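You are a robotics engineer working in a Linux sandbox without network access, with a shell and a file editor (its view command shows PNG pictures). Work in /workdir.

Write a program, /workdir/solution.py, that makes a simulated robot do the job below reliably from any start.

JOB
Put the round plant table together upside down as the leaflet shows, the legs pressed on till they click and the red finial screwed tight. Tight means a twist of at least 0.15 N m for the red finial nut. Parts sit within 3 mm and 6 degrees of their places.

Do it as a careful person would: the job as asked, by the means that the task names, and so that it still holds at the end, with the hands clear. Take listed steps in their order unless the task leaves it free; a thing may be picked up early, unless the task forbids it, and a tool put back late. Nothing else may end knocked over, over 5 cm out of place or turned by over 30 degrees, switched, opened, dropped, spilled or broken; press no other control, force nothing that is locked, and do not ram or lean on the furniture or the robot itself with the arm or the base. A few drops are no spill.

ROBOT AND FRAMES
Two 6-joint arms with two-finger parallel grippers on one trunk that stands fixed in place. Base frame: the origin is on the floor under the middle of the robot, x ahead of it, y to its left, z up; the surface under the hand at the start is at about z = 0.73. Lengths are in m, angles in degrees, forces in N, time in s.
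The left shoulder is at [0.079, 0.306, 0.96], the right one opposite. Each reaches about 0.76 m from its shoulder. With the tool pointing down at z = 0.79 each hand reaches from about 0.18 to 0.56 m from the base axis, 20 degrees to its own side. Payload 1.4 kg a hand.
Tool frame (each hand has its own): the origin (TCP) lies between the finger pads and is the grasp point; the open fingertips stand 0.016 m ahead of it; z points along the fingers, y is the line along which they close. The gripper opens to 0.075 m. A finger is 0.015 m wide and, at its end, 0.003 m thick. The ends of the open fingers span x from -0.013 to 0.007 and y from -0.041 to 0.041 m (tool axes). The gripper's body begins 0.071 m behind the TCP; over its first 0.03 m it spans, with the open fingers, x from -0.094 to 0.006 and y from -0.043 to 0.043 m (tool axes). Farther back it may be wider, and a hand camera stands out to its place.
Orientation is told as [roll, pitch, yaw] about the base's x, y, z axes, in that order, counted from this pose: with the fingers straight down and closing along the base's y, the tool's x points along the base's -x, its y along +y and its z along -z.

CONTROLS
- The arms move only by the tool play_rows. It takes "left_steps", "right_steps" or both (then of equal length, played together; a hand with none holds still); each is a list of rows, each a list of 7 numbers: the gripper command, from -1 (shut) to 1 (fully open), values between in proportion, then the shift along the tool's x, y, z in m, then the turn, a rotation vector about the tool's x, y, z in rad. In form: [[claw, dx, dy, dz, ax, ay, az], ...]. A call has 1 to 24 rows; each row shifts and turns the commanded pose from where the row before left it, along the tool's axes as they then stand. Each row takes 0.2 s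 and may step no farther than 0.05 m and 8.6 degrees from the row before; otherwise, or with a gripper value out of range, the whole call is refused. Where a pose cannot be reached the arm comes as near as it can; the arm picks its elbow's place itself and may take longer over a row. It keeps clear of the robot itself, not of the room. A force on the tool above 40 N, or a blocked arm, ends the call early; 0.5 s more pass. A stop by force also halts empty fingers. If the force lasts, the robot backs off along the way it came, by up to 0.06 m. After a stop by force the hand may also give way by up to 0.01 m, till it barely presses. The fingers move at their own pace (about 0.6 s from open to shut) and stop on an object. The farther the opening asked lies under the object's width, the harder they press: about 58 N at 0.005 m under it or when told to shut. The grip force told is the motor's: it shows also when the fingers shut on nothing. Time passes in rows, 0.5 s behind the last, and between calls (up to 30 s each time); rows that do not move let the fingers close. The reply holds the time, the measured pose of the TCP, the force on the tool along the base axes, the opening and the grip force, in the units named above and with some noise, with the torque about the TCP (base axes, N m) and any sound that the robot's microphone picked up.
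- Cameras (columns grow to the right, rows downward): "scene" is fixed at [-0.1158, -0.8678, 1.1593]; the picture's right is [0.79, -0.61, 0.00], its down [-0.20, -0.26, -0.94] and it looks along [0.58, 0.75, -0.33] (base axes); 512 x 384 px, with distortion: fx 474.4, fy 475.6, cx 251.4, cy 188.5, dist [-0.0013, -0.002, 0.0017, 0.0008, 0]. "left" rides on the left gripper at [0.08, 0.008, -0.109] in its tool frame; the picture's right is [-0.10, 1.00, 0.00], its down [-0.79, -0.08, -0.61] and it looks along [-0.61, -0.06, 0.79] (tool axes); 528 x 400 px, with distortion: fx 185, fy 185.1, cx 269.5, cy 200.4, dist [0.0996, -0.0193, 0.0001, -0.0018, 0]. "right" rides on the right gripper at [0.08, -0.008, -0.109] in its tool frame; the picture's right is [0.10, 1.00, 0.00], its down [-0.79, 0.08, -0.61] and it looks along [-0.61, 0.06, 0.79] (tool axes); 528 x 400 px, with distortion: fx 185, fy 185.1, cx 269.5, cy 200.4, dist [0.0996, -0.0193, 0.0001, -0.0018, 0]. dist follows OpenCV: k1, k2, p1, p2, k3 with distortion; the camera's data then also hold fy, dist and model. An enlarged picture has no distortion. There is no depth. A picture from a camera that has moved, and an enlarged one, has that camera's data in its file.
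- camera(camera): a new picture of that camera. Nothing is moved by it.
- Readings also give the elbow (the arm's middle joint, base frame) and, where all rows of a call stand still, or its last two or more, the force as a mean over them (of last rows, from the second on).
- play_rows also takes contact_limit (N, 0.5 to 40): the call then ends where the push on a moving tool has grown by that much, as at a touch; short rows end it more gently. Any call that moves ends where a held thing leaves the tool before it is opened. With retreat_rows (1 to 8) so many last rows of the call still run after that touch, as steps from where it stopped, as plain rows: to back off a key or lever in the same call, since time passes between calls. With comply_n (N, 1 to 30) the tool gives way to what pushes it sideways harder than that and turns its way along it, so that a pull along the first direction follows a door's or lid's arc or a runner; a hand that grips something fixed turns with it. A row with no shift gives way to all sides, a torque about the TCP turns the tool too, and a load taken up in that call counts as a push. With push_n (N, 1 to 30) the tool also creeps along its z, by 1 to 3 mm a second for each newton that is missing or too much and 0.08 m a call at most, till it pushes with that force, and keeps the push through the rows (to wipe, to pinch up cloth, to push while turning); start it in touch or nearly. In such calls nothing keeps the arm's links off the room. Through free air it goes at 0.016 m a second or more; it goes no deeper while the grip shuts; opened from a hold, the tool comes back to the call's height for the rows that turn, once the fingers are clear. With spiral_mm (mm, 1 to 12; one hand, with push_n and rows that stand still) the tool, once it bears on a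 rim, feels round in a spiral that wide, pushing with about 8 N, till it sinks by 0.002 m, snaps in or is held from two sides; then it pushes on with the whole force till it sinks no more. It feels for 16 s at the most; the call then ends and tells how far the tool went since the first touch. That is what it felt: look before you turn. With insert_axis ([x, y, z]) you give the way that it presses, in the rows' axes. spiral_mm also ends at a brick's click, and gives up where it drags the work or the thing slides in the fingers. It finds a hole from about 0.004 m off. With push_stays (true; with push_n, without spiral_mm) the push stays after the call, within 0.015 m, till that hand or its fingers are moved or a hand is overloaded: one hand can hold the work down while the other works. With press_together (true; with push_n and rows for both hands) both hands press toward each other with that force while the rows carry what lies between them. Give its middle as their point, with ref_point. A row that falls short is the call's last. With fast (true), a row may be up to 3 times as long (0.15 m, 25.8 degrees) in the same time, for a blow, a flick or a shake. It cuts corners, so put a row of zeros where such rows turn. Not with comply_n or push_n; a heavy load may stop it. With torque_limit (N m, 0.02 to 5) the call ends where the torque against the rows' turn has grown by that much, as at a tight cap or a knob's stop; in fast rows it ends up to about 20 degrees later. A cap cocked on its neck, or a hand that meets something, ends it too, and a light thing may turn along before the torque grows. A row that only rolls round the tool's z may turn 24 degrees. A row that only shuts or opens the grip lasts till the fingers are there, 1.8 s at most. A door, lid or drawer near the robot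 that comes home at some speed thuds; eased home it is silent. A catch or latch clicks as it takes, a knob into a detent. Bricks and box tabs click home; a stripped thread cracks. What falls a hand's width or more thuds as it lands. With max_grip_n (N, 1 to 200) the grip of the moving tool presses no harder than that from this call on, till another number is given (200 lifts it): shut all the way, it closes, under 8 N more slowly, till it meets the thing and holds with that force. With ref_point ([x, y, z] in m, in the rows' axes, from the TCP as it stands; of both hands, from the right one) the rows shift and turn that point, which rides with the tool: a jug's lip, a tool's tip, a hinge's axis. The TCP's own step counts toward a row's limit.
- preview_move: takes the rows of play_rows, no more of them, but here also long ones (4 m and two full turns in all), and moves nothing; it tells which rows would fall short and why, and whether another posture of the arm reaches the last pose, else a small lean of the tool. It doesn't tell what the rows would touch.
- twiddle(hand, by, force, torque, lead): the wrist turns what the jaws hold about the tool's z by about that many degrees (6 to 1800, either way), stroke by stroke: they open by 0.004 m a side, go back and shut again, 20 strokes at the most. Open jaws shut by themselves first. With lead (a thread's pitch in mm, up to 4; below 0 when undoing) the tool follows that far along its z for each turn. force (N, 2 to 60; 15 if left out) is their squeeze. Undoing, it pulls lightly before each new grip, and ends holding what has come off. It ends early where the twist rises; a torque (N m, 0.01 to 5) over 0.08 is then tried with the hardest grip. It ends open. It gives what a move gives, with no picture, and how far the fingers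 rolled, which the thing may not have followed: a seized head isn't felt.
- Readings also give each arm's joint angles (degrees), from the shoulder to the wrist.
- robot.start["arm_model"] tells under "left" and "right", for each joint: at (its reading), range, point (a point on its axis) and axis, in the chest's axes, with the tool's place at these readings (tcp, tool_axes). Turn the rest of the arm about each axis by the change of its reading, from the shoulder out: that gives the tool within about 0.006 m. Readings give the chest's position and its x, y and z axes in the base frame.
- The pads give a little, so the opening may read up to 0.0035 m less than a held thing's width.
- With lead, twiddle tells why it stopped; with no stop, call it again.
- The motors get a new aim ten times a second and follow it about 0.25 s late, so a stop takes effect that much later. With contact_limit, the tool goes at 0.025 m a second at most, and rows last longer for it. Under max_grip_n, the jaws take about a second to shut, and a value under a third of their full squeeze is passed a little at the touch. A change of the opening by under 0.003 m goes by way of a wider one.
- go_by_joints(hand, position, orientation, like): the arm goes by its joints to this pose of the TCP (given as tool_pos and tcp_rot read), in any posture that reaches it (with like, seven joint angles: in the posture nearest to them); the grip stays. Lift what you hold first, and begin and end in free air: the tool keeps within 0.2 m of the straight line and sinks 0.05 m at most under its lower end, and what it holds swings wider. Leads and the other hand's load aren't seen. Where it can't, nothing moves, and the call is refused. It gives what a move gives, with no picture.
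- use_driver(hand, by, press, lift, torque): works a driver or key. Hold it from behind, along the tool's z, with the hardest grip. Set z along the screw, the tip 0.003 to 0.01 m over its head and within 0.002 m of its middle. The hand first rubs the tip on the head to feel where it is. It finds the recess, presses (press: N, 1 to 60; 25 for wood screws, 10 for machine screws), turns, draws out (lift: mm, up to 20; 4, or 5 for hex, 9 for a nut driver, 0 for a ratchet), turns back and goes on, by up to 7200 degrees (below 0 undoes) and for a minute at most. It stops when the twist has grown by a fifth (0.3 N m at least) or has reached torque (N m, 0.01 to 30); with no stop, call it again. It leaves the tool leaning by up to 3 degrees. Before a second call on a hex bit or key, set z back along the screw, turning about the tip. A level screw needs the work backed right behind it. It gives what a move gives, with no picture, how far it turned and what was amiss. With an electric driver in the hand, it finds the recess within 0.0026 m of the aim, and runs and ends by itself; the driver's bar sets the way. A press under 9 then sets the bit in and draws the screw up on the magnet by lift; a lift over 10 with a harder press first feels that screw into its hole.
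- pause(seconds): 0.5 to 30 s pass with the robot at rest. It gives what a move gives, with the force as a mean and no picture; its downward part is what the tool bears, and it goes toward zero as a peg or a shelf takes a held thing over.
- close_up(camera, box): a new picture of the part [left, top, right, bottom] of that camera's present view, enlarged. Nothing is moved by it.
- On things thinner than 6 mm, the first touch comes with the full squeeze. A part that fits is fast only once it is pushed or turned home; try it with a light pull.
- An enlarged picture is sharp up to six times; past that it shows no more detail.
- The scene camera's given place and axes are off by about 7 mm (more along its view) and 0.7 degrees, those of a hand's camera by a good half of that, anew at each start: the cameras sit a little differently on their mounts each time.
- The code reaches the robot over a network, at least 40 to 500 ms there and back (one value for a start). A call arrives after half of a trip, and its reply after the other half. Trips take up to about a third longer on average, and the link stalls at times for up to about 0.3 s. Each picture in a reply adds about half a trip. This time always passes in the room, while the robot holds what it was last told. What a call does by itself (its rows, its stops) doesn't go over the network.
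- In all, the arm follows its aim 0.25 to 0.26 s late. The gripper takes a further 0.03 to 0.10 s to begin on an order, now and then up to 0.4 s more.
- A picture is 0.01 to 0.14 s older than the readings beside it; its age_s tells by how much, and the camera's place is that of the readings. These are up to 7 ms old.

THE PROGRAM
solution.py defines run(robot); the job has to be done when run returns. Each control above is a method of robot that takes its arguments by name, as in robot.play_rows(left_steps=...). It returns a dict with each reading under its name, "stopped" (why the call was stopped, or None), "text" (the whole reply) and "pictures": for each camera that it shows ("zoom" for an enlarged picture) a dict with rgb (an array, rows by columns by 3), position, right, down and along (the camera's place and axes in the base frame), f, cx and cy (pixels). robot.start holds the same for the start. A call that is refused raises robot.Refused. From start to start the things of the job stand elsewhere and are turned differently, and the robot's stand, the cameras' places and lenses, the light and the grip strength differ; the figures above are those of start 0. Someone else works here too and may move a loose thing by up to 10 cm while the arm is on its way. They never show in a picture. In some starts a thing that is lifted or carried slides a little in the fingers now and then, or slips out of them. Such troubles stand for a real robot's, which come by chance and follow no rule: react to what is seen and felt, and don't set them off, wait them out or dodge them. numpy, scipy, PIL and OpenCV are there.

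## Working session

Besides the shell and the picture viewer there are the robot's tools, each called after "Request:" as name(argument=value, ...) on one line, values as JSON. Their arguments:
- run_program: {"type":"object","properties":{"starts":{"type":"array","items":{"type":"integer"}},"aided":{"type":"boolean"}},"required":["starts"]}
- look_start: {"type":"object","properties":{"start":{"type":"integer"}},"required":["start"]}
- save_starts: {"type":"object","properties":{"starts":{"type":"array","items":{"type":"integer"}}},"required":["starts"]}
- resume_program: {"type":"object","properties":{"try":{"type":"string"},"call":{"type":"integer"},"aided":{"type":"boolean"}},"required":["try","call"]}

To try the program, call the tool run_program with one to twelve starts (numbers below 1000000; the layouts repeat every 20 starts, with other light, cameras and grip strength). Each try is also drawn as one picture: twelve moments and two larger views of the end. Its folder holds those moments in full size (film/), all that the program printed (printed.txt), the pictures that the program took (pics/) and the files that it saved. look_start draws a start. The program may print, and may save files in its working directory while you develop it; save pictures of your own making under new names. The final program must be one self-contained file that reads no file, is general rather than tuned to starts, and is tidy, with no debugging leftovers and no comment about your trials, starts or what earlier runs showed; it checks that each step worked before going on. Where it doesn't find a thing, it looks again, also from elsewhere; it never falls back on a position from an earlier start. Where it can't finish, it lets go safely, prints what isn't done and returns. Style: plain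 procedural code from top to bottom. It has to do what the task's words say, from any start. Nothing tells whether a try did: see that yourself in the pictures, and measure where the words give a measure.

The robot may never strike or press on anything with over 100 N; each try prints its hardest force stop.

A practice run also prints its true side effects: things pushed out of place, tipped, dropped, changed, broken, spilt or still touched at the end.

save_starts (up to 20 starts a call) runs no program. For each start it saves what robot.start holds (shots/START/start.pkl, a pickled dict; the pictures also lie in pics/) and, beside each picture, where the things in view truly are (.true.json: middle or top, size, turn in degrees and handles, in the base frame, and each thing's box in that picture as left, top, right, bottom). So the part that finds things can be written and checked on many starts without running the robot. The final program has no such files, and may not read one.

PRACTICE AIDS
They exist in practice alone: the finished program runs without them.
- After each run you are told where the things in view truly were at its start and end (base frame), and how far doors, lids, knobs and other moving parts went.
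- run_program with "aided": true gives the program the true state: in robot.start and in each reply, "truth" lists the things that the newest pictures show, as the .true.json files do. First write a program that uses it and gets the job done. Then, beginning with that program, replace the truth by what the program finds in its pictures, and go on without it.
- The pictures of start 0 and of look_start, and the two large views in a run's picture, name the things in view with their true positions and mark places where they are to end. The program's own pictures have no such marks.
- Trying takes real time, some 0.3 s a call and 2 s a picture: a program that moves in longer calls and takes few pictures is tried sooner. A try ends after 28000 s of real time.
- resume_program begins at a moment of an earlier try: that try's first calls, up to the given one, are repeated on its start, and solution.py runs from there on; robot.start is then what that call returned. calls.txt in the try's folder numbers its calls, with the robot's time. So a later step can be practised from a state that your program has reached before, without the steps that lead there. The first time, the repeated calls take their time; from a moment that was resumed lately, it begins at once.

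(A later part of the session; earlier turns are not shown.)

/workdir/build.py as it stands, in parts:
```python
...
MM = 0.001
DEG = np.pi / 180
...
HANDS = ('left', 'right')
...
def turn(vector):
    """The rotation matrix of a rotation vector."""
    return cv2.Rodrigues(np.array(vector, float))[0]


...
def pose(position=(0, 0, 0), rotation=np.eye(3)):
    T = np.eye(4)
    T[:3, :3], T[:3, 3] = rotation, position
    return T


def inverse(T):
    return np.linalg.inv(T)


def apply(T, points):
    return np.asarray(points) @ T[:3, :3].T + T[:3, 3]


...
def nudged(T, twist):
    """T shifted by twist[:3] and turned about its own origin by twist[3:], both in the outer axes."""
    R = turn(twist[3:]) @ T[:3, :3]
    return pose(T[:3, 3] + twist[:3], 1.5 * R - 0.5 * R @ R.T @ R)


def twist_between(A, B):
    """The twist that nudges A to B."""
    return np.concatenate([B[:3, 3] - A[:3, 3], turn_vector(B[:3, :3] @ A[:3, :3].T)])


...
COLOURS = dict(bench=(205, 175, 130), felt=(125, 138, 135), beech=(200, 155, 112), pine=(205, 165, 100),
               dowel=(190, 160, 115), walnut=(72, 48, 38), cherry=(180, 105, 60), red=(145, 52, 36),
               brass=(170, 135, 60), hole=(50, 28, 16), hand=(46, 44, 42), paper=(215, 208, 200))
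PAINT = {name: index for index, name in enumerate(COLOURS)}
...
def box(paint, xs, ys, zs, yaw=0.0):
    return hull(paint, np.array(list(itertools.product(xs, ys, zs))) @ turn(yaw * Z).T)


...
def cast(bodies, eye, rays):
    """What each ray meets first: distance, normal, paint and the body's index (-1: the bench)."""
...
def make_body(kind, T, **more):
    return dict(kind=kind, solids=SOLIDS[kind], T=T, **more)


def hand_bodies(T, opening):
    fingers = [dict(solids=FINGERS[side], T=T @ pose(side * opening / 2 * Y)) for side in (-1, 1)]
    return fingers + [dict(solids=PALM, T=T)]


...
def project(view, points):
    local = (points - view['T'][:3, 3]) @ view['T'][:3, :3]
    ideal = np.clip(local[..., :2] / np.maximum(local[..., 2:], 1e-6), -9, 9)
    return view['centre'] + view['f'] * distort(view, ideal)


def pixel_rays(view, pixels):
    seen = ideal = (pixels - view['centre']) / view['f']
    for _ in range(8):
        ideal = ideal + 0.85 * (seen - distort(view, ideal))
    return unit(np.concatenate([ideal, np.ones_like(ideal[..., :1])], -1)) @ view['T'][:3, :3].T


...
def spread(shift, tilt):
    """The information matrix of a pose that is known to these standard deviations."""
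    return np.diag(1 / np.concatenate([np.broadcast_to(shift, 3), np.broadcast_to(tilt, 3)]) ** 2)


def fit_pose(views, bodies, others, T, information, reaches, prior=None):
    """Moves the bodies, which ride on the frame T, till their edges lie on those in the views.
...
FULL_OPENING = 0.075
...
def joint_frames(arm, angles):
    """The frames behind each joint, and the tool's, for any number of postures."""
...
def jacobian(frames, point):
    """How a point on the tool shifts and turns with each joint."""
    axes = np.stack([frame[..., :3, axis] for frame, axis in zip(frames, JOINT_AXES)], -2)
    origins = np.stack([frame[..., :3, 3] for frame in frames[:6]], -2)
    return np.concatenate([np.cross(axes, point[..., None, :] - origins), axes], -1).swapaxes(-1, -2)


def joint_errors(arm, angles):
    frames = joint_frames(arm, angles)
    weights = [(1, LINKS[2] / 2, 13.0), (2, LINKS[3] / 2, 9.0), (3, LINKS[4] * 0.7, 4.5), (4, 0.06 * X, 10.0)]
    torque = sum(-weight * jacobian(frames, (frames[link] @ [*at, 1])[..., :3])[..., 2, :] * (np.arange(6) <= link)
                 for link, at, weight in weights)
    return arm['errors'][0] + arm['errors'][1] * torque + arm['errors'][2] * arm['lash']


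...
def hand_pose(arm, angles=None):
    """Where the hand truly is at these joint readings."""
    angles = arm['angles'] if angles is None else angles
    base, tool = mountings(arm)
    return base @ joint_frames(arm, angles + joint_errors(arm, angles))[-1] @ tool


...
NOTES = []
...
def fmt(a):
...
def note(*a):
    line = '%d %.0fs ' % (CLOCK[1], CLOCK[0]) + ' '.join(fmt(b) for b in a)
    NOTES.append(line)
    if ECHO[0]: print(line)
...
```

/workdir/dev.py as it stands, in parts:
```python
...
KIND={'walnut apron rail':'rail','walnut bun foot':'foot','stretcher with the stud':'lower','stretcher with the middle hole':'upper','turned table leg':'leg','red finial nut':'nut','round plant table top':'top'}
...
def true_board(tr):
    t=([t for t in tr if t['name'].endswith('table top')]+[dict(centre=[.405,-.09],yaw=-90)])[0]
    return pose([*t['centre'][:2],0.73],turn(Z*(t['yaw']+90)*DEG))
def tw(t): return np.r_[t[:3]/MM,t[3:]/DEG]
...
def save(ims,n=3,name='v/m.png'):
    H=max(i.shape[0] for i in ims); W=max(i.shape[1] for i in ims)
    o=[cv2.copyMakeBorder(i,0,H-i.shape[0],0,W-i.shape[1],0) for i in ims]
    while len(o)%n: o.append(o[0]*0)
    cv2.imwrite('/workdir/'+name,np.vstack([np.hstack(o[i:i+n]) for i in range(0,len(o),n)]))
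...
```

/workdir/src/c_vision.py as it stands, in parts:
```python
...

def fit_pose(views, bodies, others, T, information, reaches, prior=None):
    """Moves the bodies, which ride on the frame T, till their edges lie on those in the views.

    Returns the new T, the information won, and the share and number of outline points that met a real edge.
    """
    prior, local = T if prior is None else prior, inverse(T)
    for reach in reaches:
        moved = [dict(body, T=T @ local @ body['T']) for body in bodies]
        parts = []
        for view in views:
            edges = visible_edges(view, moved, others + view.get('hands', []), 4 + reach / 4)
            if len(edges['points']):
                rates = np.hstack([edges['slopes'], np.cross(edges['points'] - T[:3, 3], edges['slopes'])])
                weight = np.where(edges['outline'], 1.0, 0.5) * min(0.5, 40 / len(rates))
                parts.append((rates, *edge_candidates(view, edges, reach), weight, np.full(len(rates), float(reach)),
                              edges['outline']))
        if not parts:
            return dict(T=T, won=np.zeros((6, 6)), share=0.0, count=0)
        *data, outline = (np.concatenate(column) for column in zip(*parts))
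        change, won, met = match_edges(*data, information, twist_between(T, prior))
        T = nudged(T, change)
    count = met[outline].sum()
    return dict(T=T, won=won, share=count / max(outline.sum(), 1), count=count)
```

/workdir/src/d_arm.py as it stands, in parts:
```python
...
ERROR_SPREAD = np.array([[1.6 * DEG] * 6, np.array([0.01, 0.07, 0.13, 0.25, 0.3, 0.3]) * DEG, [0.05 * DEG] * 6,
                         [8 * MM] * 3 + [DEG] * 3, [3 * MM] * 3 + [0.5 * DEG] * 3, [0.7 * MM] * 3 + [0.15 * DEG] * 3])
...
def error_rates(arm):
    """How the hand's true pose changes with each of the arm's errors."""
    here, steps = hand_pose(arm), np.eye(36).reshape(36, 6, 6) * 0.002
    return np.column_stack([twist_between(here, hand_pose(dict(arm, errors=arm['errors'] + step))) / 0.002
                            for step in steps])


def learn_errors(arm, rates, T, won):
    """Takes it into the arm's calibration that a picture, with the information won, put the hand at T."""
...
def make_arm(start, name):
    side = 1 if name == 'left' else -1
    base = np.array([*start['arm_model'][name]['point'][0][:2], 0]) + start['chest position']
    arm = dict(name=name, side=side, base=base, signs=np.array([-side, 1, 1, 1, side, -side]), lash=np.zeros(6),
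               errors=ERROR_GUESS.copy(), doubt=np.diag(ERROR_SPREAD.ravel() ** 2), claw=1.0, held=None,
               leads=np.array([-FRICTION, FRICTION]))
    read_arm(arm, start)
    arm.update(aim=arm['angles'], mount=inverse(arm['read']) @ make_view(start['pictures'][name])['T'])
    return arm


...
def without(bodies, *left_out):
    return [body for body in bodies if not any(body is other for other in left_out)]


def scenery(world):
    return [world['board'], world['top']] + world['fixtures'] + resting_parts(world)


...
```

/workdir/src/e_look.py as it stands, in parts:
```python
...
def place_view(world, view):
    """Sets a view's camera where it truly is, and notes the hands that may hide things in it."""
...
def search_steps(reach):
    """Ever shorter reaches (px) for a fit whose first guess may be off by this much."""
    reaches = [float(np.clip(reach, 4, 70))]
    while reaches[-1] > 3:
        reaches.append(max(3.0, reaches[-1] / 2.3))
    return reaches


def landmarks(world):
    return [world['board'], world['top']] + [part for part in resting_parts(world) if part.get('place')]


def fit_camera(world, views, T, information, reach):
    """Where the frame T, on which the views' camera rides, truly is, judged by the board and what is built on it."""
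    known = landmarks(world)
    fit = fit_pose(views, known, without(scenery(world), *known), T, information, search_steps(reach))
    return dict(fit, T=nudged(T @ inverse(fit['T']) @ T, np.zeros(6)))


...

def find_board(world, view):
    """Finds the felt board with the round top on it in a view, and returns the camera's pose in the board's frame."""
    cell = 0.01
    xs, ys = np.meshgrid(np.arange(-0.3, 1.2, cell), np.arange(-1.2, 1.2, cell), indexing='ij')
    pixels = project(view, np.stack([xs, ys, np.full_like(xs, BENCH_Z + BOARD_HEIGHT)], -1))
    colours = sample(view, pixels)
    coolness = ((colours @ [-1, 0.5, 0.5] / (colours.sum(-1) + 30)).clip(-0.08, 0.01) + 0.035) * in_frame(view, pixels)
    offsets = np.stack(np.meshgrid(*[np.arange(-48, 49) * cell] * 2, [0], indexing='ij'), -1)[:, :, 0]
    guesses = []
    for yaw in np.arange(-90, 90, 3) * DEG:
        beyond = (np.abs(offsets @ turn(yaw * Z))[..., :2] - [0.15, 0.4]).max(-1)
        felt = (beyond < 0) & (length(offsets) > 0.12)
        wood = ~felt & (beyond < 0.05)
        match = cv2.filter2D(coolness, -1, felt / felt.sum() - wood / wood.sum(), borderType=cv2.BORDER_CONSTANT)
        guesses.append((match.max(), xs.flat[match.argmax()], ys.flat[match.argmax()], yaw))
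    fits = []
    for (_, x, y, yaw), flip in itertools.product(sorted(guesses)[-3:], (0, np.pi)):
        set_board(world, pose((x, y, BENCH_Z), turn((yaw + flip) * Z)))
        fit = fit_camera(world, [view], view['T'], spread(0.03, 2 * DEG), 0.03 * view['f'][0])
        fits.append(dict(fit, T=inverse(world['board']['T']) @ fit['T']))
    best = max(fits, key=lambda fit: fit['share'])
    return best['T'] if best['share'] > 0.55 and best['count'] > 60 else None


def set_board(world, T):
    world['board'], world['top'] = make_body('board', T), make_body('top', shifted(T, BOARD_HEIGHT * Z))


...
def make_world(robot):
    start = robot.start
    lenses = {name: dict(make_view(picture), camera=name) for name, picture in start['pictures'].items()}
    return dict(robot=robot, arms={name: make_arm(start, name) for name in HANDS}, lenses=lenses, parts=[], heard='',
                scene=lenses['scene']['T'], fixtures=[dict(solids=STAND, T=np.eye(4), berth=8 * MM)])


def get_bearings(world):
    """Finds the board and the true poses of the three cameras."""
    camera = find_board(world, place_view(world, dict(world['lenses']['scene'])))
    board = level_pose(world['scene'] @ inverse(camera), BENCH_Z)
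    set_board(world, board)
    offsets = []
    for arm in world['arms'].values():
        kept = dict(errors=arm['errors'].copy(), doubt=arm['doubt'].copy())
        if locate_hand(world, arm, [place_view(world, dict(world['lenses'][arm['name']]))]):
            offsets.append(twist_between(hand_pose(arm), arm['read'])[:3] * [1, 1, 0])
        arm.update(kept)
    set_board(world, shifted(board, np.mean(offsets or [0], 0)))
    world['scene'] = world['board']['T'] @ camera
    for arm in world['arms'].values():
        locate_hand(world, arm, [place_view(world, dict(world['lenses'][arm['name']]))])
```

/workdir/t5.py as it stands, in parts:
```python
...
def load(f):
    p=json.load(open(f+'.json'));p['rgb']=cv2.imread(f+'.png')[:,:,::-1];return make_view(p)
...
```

View /workdir/v/m.png

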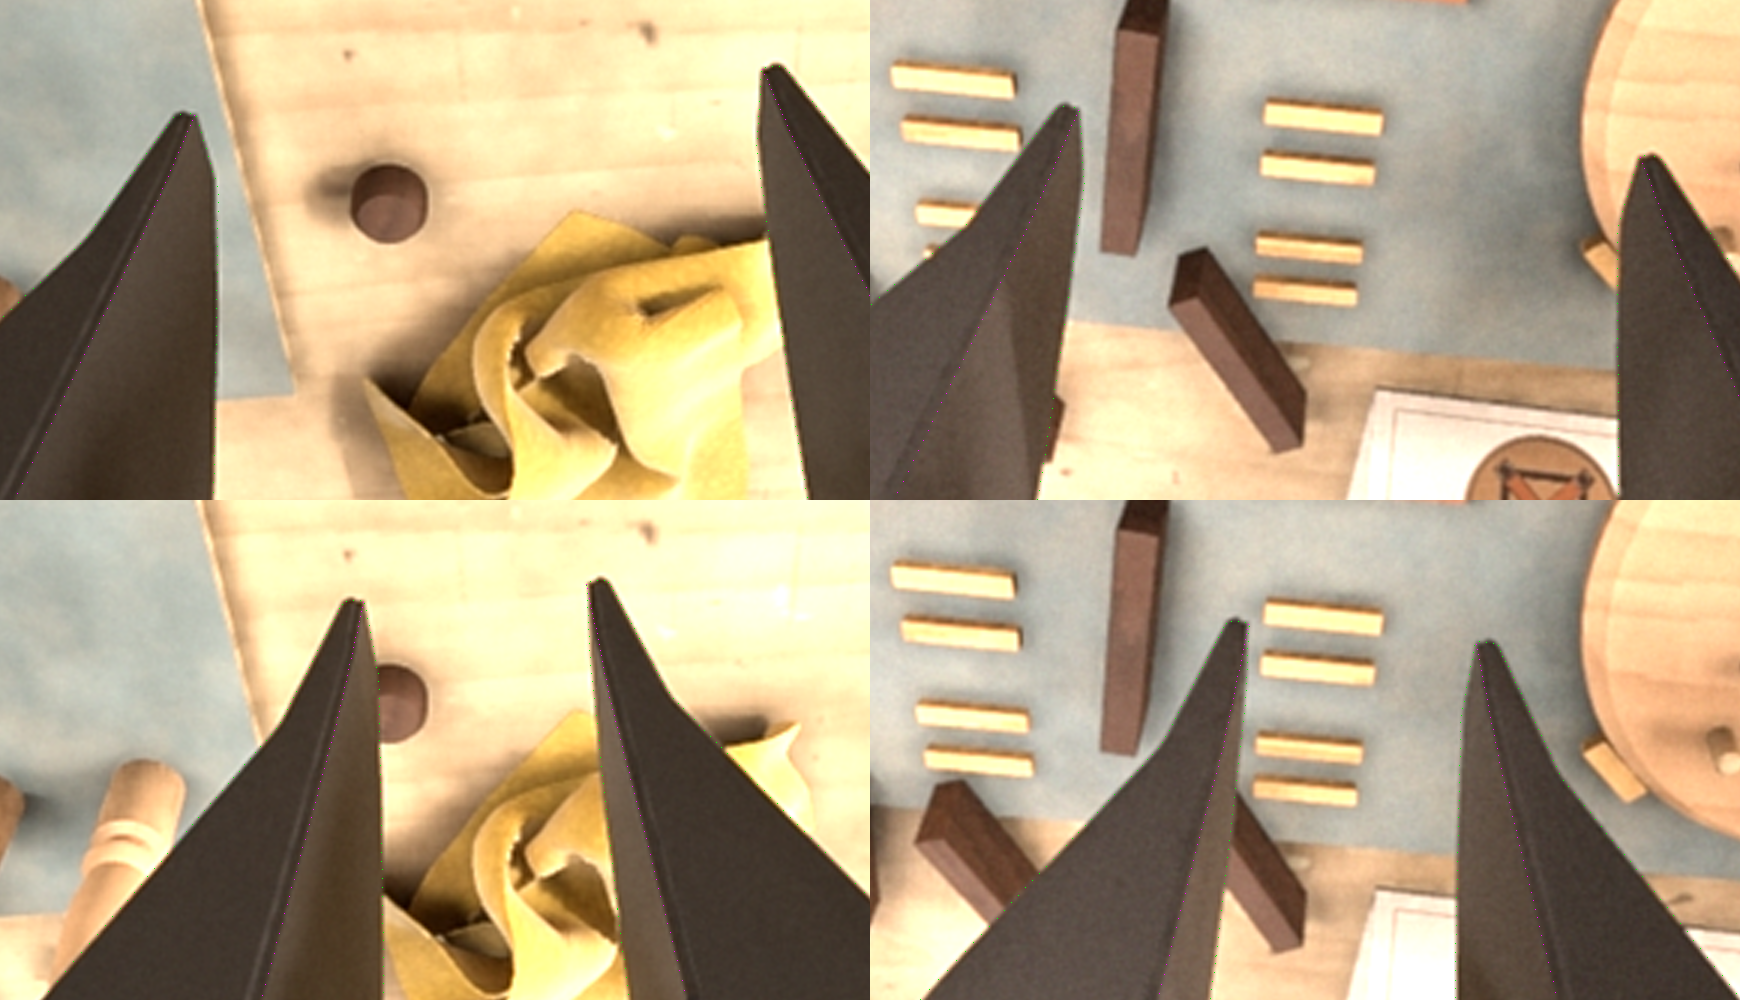

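```bash
cd /workdir && python3 - <<'E'
s=open('src/e_look.py').read()
s=s.replace('''def find_board(world, view):''','''def fit_mount(arm, view):
    """Learns from a picture of the open fingers how the camera sits on the hand."""
    T = view['T'] @ inverse(arm['mount'])
    roots = project(view, apply(T, [0.0065, 0, -0.042]))
    fit = fit_pose([dict(view, size=np.minimum(view['size'], [np.inf, roots[1]]), hands=[])],
                   hand_bodies(T, FULL_OPENING)[:2], [], T, spread(4 * MM, 0.4 * DEG), search_steps(0.09 * view['f'][0]))
    note('mount', arm['name'], twist_between(np.eye(4), inverse(T) @ fit['T']), fit['share'])  # DEV
    if fit['share'] > 0.7:
        arm['mount'] = inverse(fit['T']) @ view['T']
    return fit['share'] > 0.7


def find_board(world, view):''')
open('src/e_look.py','w').write(s)
E
cat > t7.py <<'E'
from dev import *
import types
R={h:[] for h in HANDS}
for s in range(20):
    st=pickle.load(open(f'shots/{s}/start.pkl','rb'));tr=json.load(open(f'shots/{s}/pics/000_scene.true.json'))['things'];B=true_board(tr)
    w=make_world(types.SimpleNamespace(start=st));set_board(w,B)
    for h,arm in w['arms'].items():
        fit_mount(arm,place_view(w,dict(w['lenses'][h])))
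        if s==0: print(NOTES[-1])
        v=place_view(w,dict(w['lenses'][h]));T=hand_pose(arm);F=[]
        for d in [np.zeros(3)]+[a*k*3*DEG for a in (X,Y,Z) for k in (-1,1)]:
            T1=nudged(arm['read'],np.r_[np.cross(d,[0,0,-.2]),d]);D=T1@inverse(T)
            v1=dict(v,T=D@v['T'],hands=[dict(b,T=D@b['T']) for b in v['hands'][:3]]+v['hands'][3:])
            F.append(fit_camera(w,[v1],T1,spread(.015,3*DEG),25))
        f=max(F,key=lambda f:f['share'])
        e=twist_between(arm['read'],f['T']);dq=np.linalg.solve(jacobian(joint_frames(arm,arm['angles']),arm['read'][:3,3]),e)
        print(s,h,fmt(e),np.array([f['share'] for f in F]),int(f['count']))
        if f['share']>.75: R[h].append(np.r_[tw(e),dq/DEG,joint_errors(arm,arm['angles'])/DEG])
for h in HANDS: print(np.mean(R[h],0),'\n',np.std(R[h],0))
E
python3 t7.py
```

```text
0 0s mount left [-3.9 -2.3 5.1|0.13 0.07 0.29] 0.924
0 left [-0.1 2.5 3.8|0.88 -0.73 0.91] [0.82 0.32 0.82 0.82 0.82 0.82 0.82] 190
0 0s mount right [-8.1 1.2 2.2|-0.08 0.16 0.12] 0.905
0 right [0.1 -0.8 2.2|-1.10 -1.57 0.45] [0.81 0.81 0.81 0.81 0.81 0.81 0.81] 465
1 left [0.6 0.5 5.7|0.02 -0.84 0.98] [0.83 0.81 0.61 0.83 0.83 0.83 0.83] 200
1 right [0.9 -0.3 2.0|0.62 0.54 -3.10] [0.85 0.85 0.86 0.86 0.86 0.86 0.85] 528
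2 left [0.2 -0.3 2.2|-0.44 -0.41 2.06] [0.84 0.61 0.6  0.84 0.84 0.84 0.84] 193
2 right [0.9 -3.0 1.9|-2.16 1.58 1.48] [0.82 0.82 0.82 0.82 0.82 0.82 0.82] 481
3 left [0.6 -1.9 2.7|-1.41 -0.05 0.15] [0.83 0.83 0.58 0.83 0.83 0.83 0.83] 217
3 right [0.0 -0.1 2.2|0.74 -0.59 3.73] [0.86 0.86 0.86 0.86 0.86 0.86 0.86] 525
4 left [-0.0 0.6 2.5|-0.68 -0.76 -1.37] [0.85 0.85 0.62 0.85 0.85 0.85 0.85] 253
4 right [-0.9 0.1 1.2|-1.55 1.03 1.92] [0.81 0.81 0.81 0.81 0.81 0.81 0.81] 437
5 left [-1.9 7.6 4.6|0.68 -5.49 3.36] [0.34 0.46 0.29 0.84 0.29 0.29 0.84] 235
5 right [0.6 -0.7 2.0|-0.55 -1.10 1.85] [0.84 0.84 0.84 0.84 0.84 0.84 0.84] 409
6 left [0.1 0.9 3.1|0.79 -0.22 -1.65] [0.82 0.62 0.63 0.82 0.82 0.82 0.82] 202
6 right [1.3 -1.7 1.9|-1.64 0.44 2.11] [0.82 0.82 0.82 0.82 0.82 0.82 0.82] 504
7 left [1.9 -4.0 -0.1|-0.91 1.17 -0.50] [0.82 0.82 0.81 0.82 0.82 0.82 0.82] 387
7 right [6.3 -9.5 -4.0|-2.84 2.22 -3.73] [0.39 0.8  0.33 0.38 0.28 0.4  0.29] 354
8 left [0.1 -0.4 4.3|1.42 1.65 -2.60] [0.84 0.48 0.84 0.55 0.84 0.84 0.42] 227
8 right [-5.5 -9.4 -2.4|-2.51 -1.98 1.52] [0.82 0.82 0.48 0.65 0.82 0.82 0.82] 230
9 left [-0.4 2.8 -0.0|-0.11 -2.20 0.48] [0.83 0.54 0.83 0.83 0.83 0.83 0.83] 352
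9 right [-0.9 2.7 -2.6|0.10 -1.25 1.00] [0.82 0.82 0.82 0.82 0.82 0.82 0.82] 418
10 left [1.1 -5.3 2.7|-3.27 1.54 -0.41] [0.84 0.84 0.46 0.84 0.55 0.84 0.59] 252
10 right [0.7 -0.9 2.1|-1.43 0.09 -1.18] [0.8 0.8 0.8 0.8 0.8 0.8 0.8] 445
11 left [-0.2 3.5 3.3|1.21 -2.75 2.21] [0.86 0.54 0.86 0.86 0.43 0.37 0.86] 173
11 right [0.5 0.6 2.2|-0.89 -1.86 -2.30] [0.81 0.81 0.81 0.81 0.45 0.81 0.81] 442
12 left [0.9 0.1 4.1|-1.31 -0.54 0.91] [0.87 0.87 0.59 0.87 0.86 0.87 0.87] 296
12 right [0.5 -1.9 1.6|-0.83 2.13 -0.21] [0.82 0.82 0.82 0.82 0.82 0.82 0.82] 457
13 left [-1.6 3.7 3.4|1.49 -2.66 -1.91] [0.82 0.57 0.81 0.82 0.82 0.82 0.82] 201
13 right [0.0 0.3 1.7|0.39 -1.27 -2.48] [0.84 0.84 0.84 0.84 0.84 0.84 0.84] 492
14 left [-0.9 1.6 4.5|0.71 -0.62 -1.74] [0.84 0.47 0.7  0.84 0.84 0.84 0.84] 226
14 right [0.4 -2.7 1.9|-1.52 1.95 -1.97] [0.86 0.86 0.86 0.86 0.86 0.86 0.86] 531
15 left [-0.9 6.2 4.6|2.60 -4.13 0.58] [0.81 0.39 0.81 0.81 0.3  0.69 0.81] 153
15 right [0.1 -0.7 2.0|-0.67 -1.15 2.77] [0.82 0.82 0.82 0.82 0.82 0.82 0.82] 520
16 left [-0.8 1.2 3.2|0.46 -1.12 -2.98] [0.84 0.81 0.83 0.83 0.83 0.83 0.83] 241
16 right [-0.1 0.7 2.1|-0.09 -3.36 3.43] [0.83 0.83 0.83 0.83 0.51 0.83 0.83] 475
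17 left [-1.0 -1.6 -0.2|-0.02 -1.42 1.93] [0.82 0.6  0.81 0.81 0.82 0.82 0.81] 333
17 right [-2.8 1.4 -3.2|1.57 1.12 -2.21] [0.8 0.8 0.8 0.8 0.8 0.8 0.8] 415
18 left [0.2 -1.0 3.1|-1.80 -0.84 -1.74] [0.82 0.81 0.55 0.81 0.81 0.82 0.81] 244
18 right [0.7 -2.1 1.8|-0.52 1.30 1.90] [0.85 0.85 0.85 0.85 0.85 0.85 0.85] 523
19 left [0.3 3.9 3.1|-1.21 -3.56 -0.24] [0.82 0.82 0.63 0.82 0.3  0.82 0.83] 202
19 right [1.4 -2.7 1.8|-2.11 0.96 3.33] [0.84 0.84 0.84 0.84 0.84 0.84 0.84] 541
[-0.11  1.03  3.03 -0.05 -1.2  -0.08  0.43 -0.94  0.17 -0.25 -0.5   0.51  0.    0.47  0.86 -0.   -0.    0.  ] 
 [0.9  3.05 1.56 1.33 1.79 1.7  0.91 1.57 1.38 1.69 1.23 1.32 0.   0.05 0.   0.01 0.   0.  ]
[ 0.21 -1.53  0.91 -0.85 -0.04  0.42  0.14  0.02 -0.27  0.25 -0.58 -0.29  0.    0.51  0.86  0.01 -0.    0.  ] 
 [2.07 3.   2.02 1.14 1.56 2.31 0.77 1.56 1.83 2.01 0.92 1.94 0.   0.11 0.   0.   0.   0.  ]
```

```bash
cd /workdir && python3 - <<'E'
s=open('src/c_vision.py').read()
s=s.replace("def fit_pose(views, bodies, others, T, information, reaches, prior=None):","def fit_pose(views, bodies, others, prior, information, reaches, start=None):")
s=s.replace('''which ride on the frame T, till their edges lie on those in the views.

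    Returns the new T,''','''which ride on the frame prior, till their edges lie on those in the views.

    Returns that frame's new pose T,''')
s=s.replace("prior, local = T if prior is None else prior, inverse(T)","T, local = prior if start is None else start, inverse(prior)")
open('src/c_vision.py','w').write(s)
s=open('src/d_arm.py').read()
s=s.replace('''['pictures'][name])['T'])
    return arm''','''['pictures'][name])['T'])
    learn_errors(arm, error_rates(arm), arm['read'], spread(5 * MM, 5 * DEG))
    return arm''')
open('src/d_arm.py','w').write(s)
s=open('src/e_look.py').read()
a=s.index('def fit_camera'); b=s.index('def fit_mount')
s=s[:a]+'''def fit_camera(world, views, T, information, reach, start=None):
    """Where the frame T, on which the views' camera rides, truly is, judged by the board and what is built on it."""
    known = landmarks(world)
    fit = fit_pose(views, known, without(scenery(world), *known), T, information, search_steps(reach), start)
    return dict(fit, T=nudged(T @ inverse(fit['T']) @ T, np.zeros(6)))


def locate_hand(world, arm, views):
    """Corrects the arm's calibration by pictures of its camera, and the pictures' poses with it."""
    T, rates, random = hand_pose(arm), error_rates(arm), np.random.default_rng(0)
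    doubt = rates @ arm['doubt'] @ rates.T
    sway = np.sqrt(np.diag(doubt)[3:].max() + np.diag(doubt)[:3].max() / 0.2 ** 2)
    for widening in (1, 1.5, 1.5, 2, 2, 2, 2, 2, 3, 3) if sway > 1.2 * DEG else (1, 3):
        start = nudged(T, random.multivariate_normal(np.zeros(6), doubt * (widening - 1) * 2))
        reach = 3 * sway * np.sqrt(widening) * max(view['f'][0] for view in views)
        fit = fit_camera(world, views, T, np.linalg.inv(doubt) / widening ** 2, reach, start)
        note('locate', arm['name'], twist_between(T, fit['T']), fit['share'], fit['count'], sway / DEG)  # DEV
        if fit['share'] > np.interp(sway / DEG, (0.6, 1.5), (0.58, 0.74)) and fit['count'] > 40:
            arm['doubt'][30:, 30:] += (widening ** 2 - 1) * np.diag(ERROR_SPREAD[5] ** 2)
            learn_errors(arm, rates, fit['T'], fit['won'])
            for view in views:
                place_view(world, view)
            return True
    return False


'''+s[b:]
s=s.replace('''    offsets = []
    for arm in world['arms'].values():
''','''    offsets = []
    for arm in world['arms'].values():
        fit_mount(arm, place_view(world, dict(world['lenses'][arm['name']])))
''')
open('src/e_look.py','w').write(s)
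E
cat >> dev.py <<'E'
import types
def truths(s):
    out=[]
    for c in ('scene','left','right'):
        for t in json.load(open(f'/workdir/shots/{s}/pics/000_{c}.true.json'))['things']:
            if t['name'] in KIND and not any(o['centre']==t['centre'] for o in out): out.append(t)
    return out
def start_world(s):
    st=pickle.load(open(f'/workdir/shots/{s}/start.pkl','rb'))
    w=make_world(types.SimpleNamespace(start=st));get_bearings(w);return w
E
cat > t8.py <<'E'
from dev import *
W=[]
for s in range(20):
    NOTES.clear();t=time.time();w=start_world(s);W.append(w)
    print(s,fmt(twist_between(true_board(truths(s)),w['board']['T'])),[n[12:] for n in NOTES[-2:]],len(NOTES),'%.1f'%(time.time()-t))
pickle.dump(W,open('W.pkl','wb'))
print(truths(1)[:3],[t for t in truths(5) if t.get('tilt',0)>80][:2])
E
python3 t8.py
```

```text
0 [-0.1 -1.5 0.0|0.00 0.00 -0.34] ['left [2.6 1.7 2.9|0.79 -0.79 0.57] 0.817 189 2.56', 'right [-1.1 -1.8 2.2|-1.10 -1.56 0.11] 0.812 465 2.59'] 6 0.8
1 [-3.0 -1.4 0.0|0.00 0.00 -0.48] ['left [1.8 0.3 4.0|-0.15 -0.85 0.50] 0.825 199 2.56', 'right [-2.7 -1.0 2.1|0.62 0.61 -3.58] 0.855 528 2.61'] 6 0.8
2 [-0.1 2.5 0.0|0.00 0.00 0.43] ['left [-3.3 1.6 1.6|-0.52 -0.38 2.48] 0.839 194 2.57', 'right [1.7 -1.2 1.7|-2.17 1.48 1.90] 0.816 481 2.62'] 6 0.8
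3 [-0.1 1.0 0.0|0.00 0.00 -0.22] ['left [2.3 -0.5 2.2|-1.45 -0.09 -0.06] 0.832 218 2.56', 'right [-0.6 1.3 2.2|0.74 -0.61 3.51] 0.857 524 2.57'] 6 0.8
4 [-0.0 -0.6 0.0|0.00 0.00 0.14] ['left [-1.1 -0.1 2.1|-0.74 -0.74 -1.23] 0.853 253 2.59', 'right [-0.5 -0.8 1.1|-1.55 1.00 2.07] 0.808 437 2.67'] 6 0.8
5 [1.7 -1.0 0.0|0.00 0.00 0.79] ['left [-6.9 4.0 4.1|0.64 -5.45 4.12] 0.841 237 2.6', 'right [3.9 -4.1 1.6|-0.58 -1.23 2.62] 0.841 407 2.67'] 7 0.8
6 [-2.5 -0.5 0.0|0.00 0.00 -0.44] ['left [1.4 1.4 2.5|0.73 -0.25 -2.09] 0.822 202 2.56', 'right [-2.3 -1.5 1.9|-1.63 0.46 1.67] 0.819 502 2.56'] 6 0.8
7 [-3.5 5.8 0.0|0.00 0.00 -0.32] ['right [5.1 -1.0 2.4|-2.55 3.62 -4.02] 0.538 245 2.42', 'right [1.0 -3.1 -4.0|-2.82 2.25 -4.04] 0.798 355 2.42'] 8 0.9
8 [0.4 6.6 0.0|0.00 0.00 0.84] ['left [-6.3 4.8 3.0|1.25 1.73 -1.78] 0.838 227 2.56', 'right [2.3 -4.9 -1.7|-2.56 -1.97 2.35] 0.821 229 2.45'] 6 0.7
9 [0.4 -2.7 0.0|0.00 0.00 0.01] ['left [-0.0 0.1 -0.0|-0.12 -2.19 0.49] 0.827 352 2.42', 'right [-0.3 0.1 -2.2|0.07 -1.20 1.00] 0.823 416 2.42'] 6 0.8
10 [-0.6 3.5 0.0|0.00 0.00 0.35] ['left [-2.3 -2.2 2.2|-3.36 1.57 -0.06] 0.841 254 2.56', 'right [1.0 1.9 1.9|-1.40 0.06 -0.82] 0.799 443 2.59'] 6 0.8
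11 [-0.9 -3.6 0.0|0.00 0.00 -0.47] ['left [2.8 0.8 2.7|1.13 -2.78 1.75] 0.866 174 2.56', 'right [-1.8 -2.0 2.2|-0.90 -1.83 -2.76] 0.812 443 2.61'] 7 0.8
12 [-0.4 0.9 0.0|0.00 0.00 0.15] ['left [-0.5 0.6 3.2|-1.39 -0.55 1.03] 0.866 294 2.56', 'right [0.1 -1.3 1.1|-0.83 2.04 -0.05] 0.826 458 2.59'] 6 0.8
13 [2.1 -1.4 0.0|0.00 0.00 0.01] ['left [0.5 2.3 2.9|1.44 -2.65 -1.90] 0.817 202 2.56', 'right [1.9 -1.2 1.6|0.39 -1.33 -2.47] 0.837 493 2.63'] 6 0.8
14 [-2.1 -0.5 0.0|0.00 0.00 0.46] ['left [-6.2 0.6 2.9|0.52 -0.46 -1.31] 0.84 226 2.6', 'right [-0.8 -3.7 1.8|-1.54 1.90 -1.51] 0.858 531 2.6'] 6 0.7
15 [0.3 -2.6 0.0|0.00 0.00 0.23] ['left [-2.1 3.4 3.7|2.47 -4.05 0.80] 0.81 154 2.56', 'right [0.9 -3.5 2.0|-0.68 -1.18 2.99] 0.822 520 2.56'] 6 0.8
16 [0.3 -0.8 0.0|0.00 0.00 -0.08] ['left [0.2 0.6 2.7|0.41 -1.12 -3.05] 0.834 241 2.6', 'right [0.1 0.1 2.1|-0.10 -3.33 3.34] 0.833 475 2.68'] 6 0.8
17 [1.7 -0.6 0.0|0.00 0.00 -0.01] ['left [0.8 -2.1 -0.1|-0.03 -1.39 1.92] 0.815 344 2.42', 'right [-1.0 1.0 -2.8|1.53 1.17 -2.23] 0.799 415 2.41'] 6 0.7
18 [1.6 1.4 0.0|0.00 0.00 -0.07] ['left [2.1 0.4 2.7|-1.82 -0.89 -1.79] 0.819 244 2.56', 'right [1.5 -0.5 1.5|-0.53 1.19 1.83] 0.845 523 2.61'] 6 0.7
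19 [-0.8 -0.6 0.0|0.00 0.00 0.29] ['left [-2.5 2.8 2.9|-1.26 -3.45 0.05] 0.82 202 2.56', 'right [1.0 -3.6 1.7|-2.13 0.89 3.61] 0.839 542 2.54'] 6 0.7
[{'name': 'walnut apron rail', 'centre': [0.351, -0.31, 0.754], 'size': [0.091, 0.013, 0.03], 'yaw': -79.0, 'tilt': 0, 'foot_top_z': [0.739, 0.769], 'box': [203, 270, 247, 312]}, {'name': 'walnut bun foot', 'centre': [0.31, 0.12, 0.749], 'size': [0.028, 0.028, 0.02], 'yaw': -29.0, 'tilt': 0, 'foot_top_z': [0.739, 0.759], 'box': [108, 198, 121, 210]}, {'name': 'walnut apron rail', 'centre': [0.416, -0.232, 0.754], 'size': [0.091, 0.013, 0.03], 'yaw': -179.0, 'tilt': 0, 'foot_top_z': [0.739, 0.769], 'box': [211, 243, 259, 275]}] [{'name': 'walnut apron rail', 'centre': [0.316, -0.319, 0.736], 'size': [0.091, 0.013, 0.03], 'yaw': -77.0, 'tilt': 90, 'foot_top_z': [0.73, 0.743], 'box': [193, 280, 236, 315]}, {'name': 'walnut bun foot', 'centre': [0.468, 0.353, 0.74], 'size': [0.028, 0.028, 0.02], 'yaw': -105.0, 'tilt': 180, 'foot_top_z': [0.73, 0.75], 'box': [206, 185, 216, 193]}]
```

```bash
cd /workdir && cat >> dev.py <<'E'
HALF=dict(rail=15,foot=9.8,nut=9,leg=78,lower=9.5,upper=6)
def true_bodies(tr,w=None):
    D=np.eye(4) if w is None else w['board']['T']@inverse(true_board(tr));out=[]
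    for t in tr:
        k=KIND.get(t['name'],'top')
        if k=='top': continue
        tilt=t.get('tilt',0);R=turn(t['yaw']*DEG*Z)@turn((tilt if tilt>80 else 0)*DEG*X)
        out.append(make_body(k,D@pose(t['centre'],R)@pose(-HALF[k]*MM*Z),tilt=tilt))
    return out
E
cat > t9.py <<'E'
from dev import *
W=pickle.load(open('W.pkl','rb'))
names=list(COLOURS);S={n:[] for n in names};M=[]
for s,w in enumerate(W):
    P=true_bodies(truths(s),w)
    for c in ('scene','left','right'):
        v=place_view(w,dict(w['lenses'][c]));px=np.stack(np.meshgrid(*map(np.arange,v['size'])),-1).astype(float)
        rays=pixel_rays(v,px).reshape(-1,3);eye=v['T'][:3,3]
        bench=dict(solids=[box('bench',(-240,170),(-520,420),(-1,0))],T=w['board']['T'])
        d,n,p,o=cast(P+scenery(w)+v['hands']+[bench],eye,rays);p=np.where(o<0,99,p).reshape(px.shape[:2])
        m={n:v['rgb'][cv2.erode((p==PAINT[n]).astype(np.uint8),np.ones((3,3)))>0] for n in names}
        felt=np.median(m['felt'],0);M.append([np.median(m[n],0) if len(m[n])>10 else np.full(3,np.nan) for n in names])
        for n in names:
            if len(m[n]): S[n].append((m[n]/felt*130)[np.random.permutation(len(m[n]))[:1500 if n in('bench','felt') else 300]])
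M=np.array(M)
for i,n in enumerate(names[:9]):
    r=M[:,i]/M[:,1]*130;print(n,np.nanmedian(M[:,i],0),np.nanstd(M[:,i],0),'rel',np.nanmedian(r,0),np.nanstd(np.log(r)@np.array([[1/3,1/3,1/3],[1,-1,0],[0,1,-1]]).T,0))
ims=[np.zeros((700,700,3),np.uint8) for _ in range(2)]
for n,col in dict(bench=(0,255,255),felt=(255,128,0),hand=(128,128,128),pine=(0,128,128),beech=(255,255,255),cherry=(0,128,255),walnut=(0,255,0),red=(0,0,255)).items():
    l=np.log(np.vstack(S[n])+8);a=l[:,0]-l[:,1];b=l[:,1]-l[:,2];L=l.mean(1)
    x=((a+.3)*400).astype(int).clip(0,699)
    ims[0][((5.6-L)*200).astype(int).clip(0,699),x]=col;ims[1][((1.3-b)*400).astype(int).clip(0,699),x]=col
for im,f in zip(ims,(lambda y:5.6-y/200,lambda y:1.3-y/400)):
    for t in range(40,700,80): cv2.putText(im,'%.1f'%(t/400-.3),(t-10,690),0,.4,(255,0,255));cv2.putText(im,'%.1f'%f(t),(0,t+4),0,.4,(255,0,255))
save(ims,2)
E
python3 t9.py
```

```text
bench [184.  155.5 122. ] [28.33 24.47 21.03] rel [182.93 153.1  126.95] [0.11 0.01 0.02]
felt [130.  132.5 127.5] [16.5  15.91 15.99] rel [130. 130. 130.] [0. 0. 0.]
beech [188. 151. 118.] [20.77 17.82 15.82] rel [188.19 146.97 117.86] [0.08 0.02 0.02]
pine [155.75 127.    94.  ] [35.6  30.16 22.95] rel [168.66 130.52  96.86] [0.22 0.02 0.03]
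dowel [143. 117.  88.] [23.27 20.68 17.96] rel [138.67 109.29  83.96] [0.15 0.03 0.03]
walnut [63.  44.5 34. ] [17.01 14.58 13.99] rel [61.54 42.95 34.4 ] [0.27 0.06 0.08]
cherry [183.  124.5  89. ] [31.27 23.08 18.45] rel [185.43 122.67  90.51] [0.2  0.04 0.06]
red [110.5   53.    41.75] [29.66 15.75 13.73] rel [113.04  52.71  45.42] [0.33 0.15 0.08]
brass [179.75 147.25  98.  ] [35.75 37.28 33.22] rel [170.08 141.79 100.79] [0.32 0.09 0.15]
```

View /workdir/v/m.png

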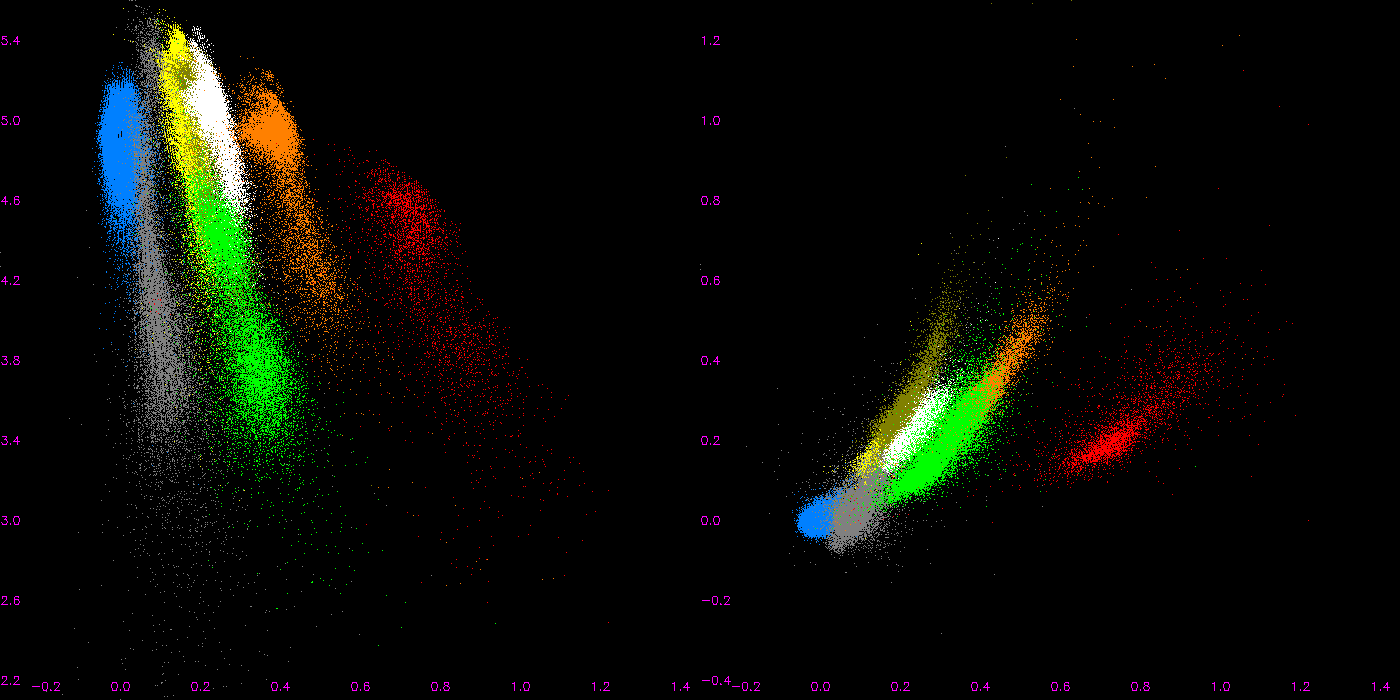

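```bash
cd /workdir && cat >> t9.py <<'E'
for n in ('bench','felt','hand','pine','beech','cherry','walnut','red'):
    c=np.vstack(S[n]);l=np.log(c+8);L=l.mean(1);ab=-np.diff(l,axis=1);out=[]
    for lo,hi in ((.3,2),(4,12),(25,40),(60,75),(88,96),(98,99.7)):
        m=(L>=np.percentile(L,lo))&(L<=np.percentile(L,hi));md=np.median(ab[m],0)
        out.append('%.2f %.3f %.3f ±%.3f %.3f'%(np.median(L[m]),*md,*(1.48*np.median(abs(ab[m]-md),0))))
    print(n,' | '.join(out))
E
python3 t9.py | tail -8
```

```text
bench 4.40 0.211 0.219 ±0.020 0.029 | 4.73 0.196 0.207 ±0.014 0.020 | 4.96 0.182 0.192 ±0.013 0.017 | 5.15 0.166 0.175 ±0.019 0.016 | 5.28 0.153 0.163 ±0.018 0.016 | 5.38 0.149 0.159 ±0.010 0.015
felt 4.48 0.016 0.017 ±0.031 0.022 | 4.73 0.005 0.007 ±0.022 0.016 | 4.88 -0.002 0.001 ±0.019 0.013 | 4.97 0.001 -0.001 ±0.017 0.012 | 5.05 0.004 -0.002 ±0.018 0.014 | 5.14 0.007 -0.004 ±0.021 0.010
hand 2.80 0.158 0.147 ±0.112 0.114 | 3.49 0.114 0.051 ±0.050 0.064 | 3.88 0.103 0.040 ±0.037 0.046 | 4.33 0.077 -0.003 ±0.023 0.029 | 5.12 0.080 0.011 ±0.029 0.039 | 5.43 0.075 0.005 ±0.020 0.032
pine 3.94 0.289 0.455 ±0.041 0.093 | 4.31 0.269 0.374 ±0.047 0.113 | 4.74 0.223 0.272 ±0.030 0.050 | 5.09 0.216 0.272 ±0.022 0.030 | 5.24 0.190 0.243 ±0.027 0.032 | 5.32 0.187 0.239 ±0.014 0.031
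beech 4.34 0.279 0.273 ±0.034 0.040 | 4.63 0.282 0.275 ±0.022 0.029 | 4.97 0.243 0.214 ±0.020 0.023 | 5.11 0.227 0.198 ±0.020 0.017 | 5.22 0.219 0.190 ±0.015 0.015 | 5.36 0.192 0.180 ±0.012 0.015
cherry 3.89 0.530 0.479 ±0.051 0.085 | 4.23 0.485 0.415 ±0.048 0.071 | 4.83 0.402 0.296 ±0.034 0.044 | 4.95 0.379 0.284 ±0.039 0.038 | 5.05 0.380 0.278 ±0.032 0.042 | 5.18 0.349 0.240 ±0.037 0.046
walnut 3.26 0.383 0.300 ±0.088 0.110 | 3.51 0.359 0.262 ±0.048 0.065 | 3.77 0.349 0.239 ±0.043 0.055 | 4.31 0.267 0.129 ±0.031 0.031 | 4.53 0.239 0.104 ±0.033 0.028 | 4.71 0.196 0.078 ±0.033 0.033
red 3.11 0.976 0.365 ±0.125 0.151 | 3.64 0.881 0.354 ±0.089 0.090 | 4.11 0.748 0.232 ±0.072 0.069 | 4.51 0.731 0.189 ±0.046 0.033 | 4.65 0.703 0.179 ±0.046 0.027 | 4.77 0.642 0.147 ±0.047 0.026
```

```bash
cd /workdir && cat m8.py; cat > t10.py <<'E'
from dev import *
st,L=pickle.load(open('runs/005_start5/log.pkl','rb'))
for c in ('right','scene'):
  o=[]
  for n,k,r,dt in L:
    if k.get('camera')==c:
        im=np.float32(list(r['pictures'].values())[0]['rgb']);m=(im[...,0]<im[...,1]*1.02)&(im.mean(2)>70)
        o.append(np.r_[np.median(im[m],0)[1],np.median(im[370:,200:330]),im.mean()].round())
  print(np.array(o).T)
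E
python3 t10.py
```

```text
from m7 import *
ims=[]
for s in range(20):
    v,B,_=sv(s)
    best=None
    for w,hh in [(210,300),(220,300),(230,300),(215,290),(220,310)]:
      for dy in (-0.04,0,0.04):
        so=[box('paper',(0,3),(-w,w),(0,hh))]
        T=B@pose([0.24,0.01+dy,0],turn(Y*25*DEG))
        f=fit_pose([v],[dict(solids=so,T=T)],[],T,spread([0.02,0.03,0.001],[1e-4,2*DEG,4*DEG]),[24,12,6,3])
        if best is None or f['share']>best[0]['share']:best=(f,w,hh,so)
    f,w,hh,so=best
    print(s,w,hh,round(f['share'],2),tw(twist_between(pose([0,0,0],turn(Y*25*DEG)),inverse(B)@f['T'])).round(0))
    if s in(0,1,5,9,17,19):ims.append(overlay(v,[dict(solids=so,T=f['T']),dict(solids=[box('hand',(-100,162),(-430,430),(782,850))],T=np.eye(4))],sc=1,sp=2))
save(ims)
[[143. 131. 145. 134. 139. 149. 144. 137. 141. 135. 129. 148. 130. 124. 135. 145. 155. 130. 140.]
 [ 53.  39.  48.  37.  47.  53.  49.  48.  48.  44.  27.  54.  42.  45.  40.  37.  44.  43.  50.]
 [122. 118. 123. 115. 123. 135. 129. 124. 127. 119. 106. 127. 113. 111. 129. 125. 131. 119. 110.]]
[[163. 171. 168. 166. 178. 175. 153. 177. 168. 178. 173. 181. 171. 173. 158. 146. 162. 163. 180. 176.  94.]
 [155. 192. 161. 167. 165. 184. 182. 169. 220. 193. 158. 174. 153. 194. 157. 143. 153. 162. 184. 173.  91.]
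 [157. 162. 151. 155. 141. 138. 152. 131. 165. 162. 169. 150. 168. 157. 146. 165. 141. 143. 174. 123.  99.]]
```

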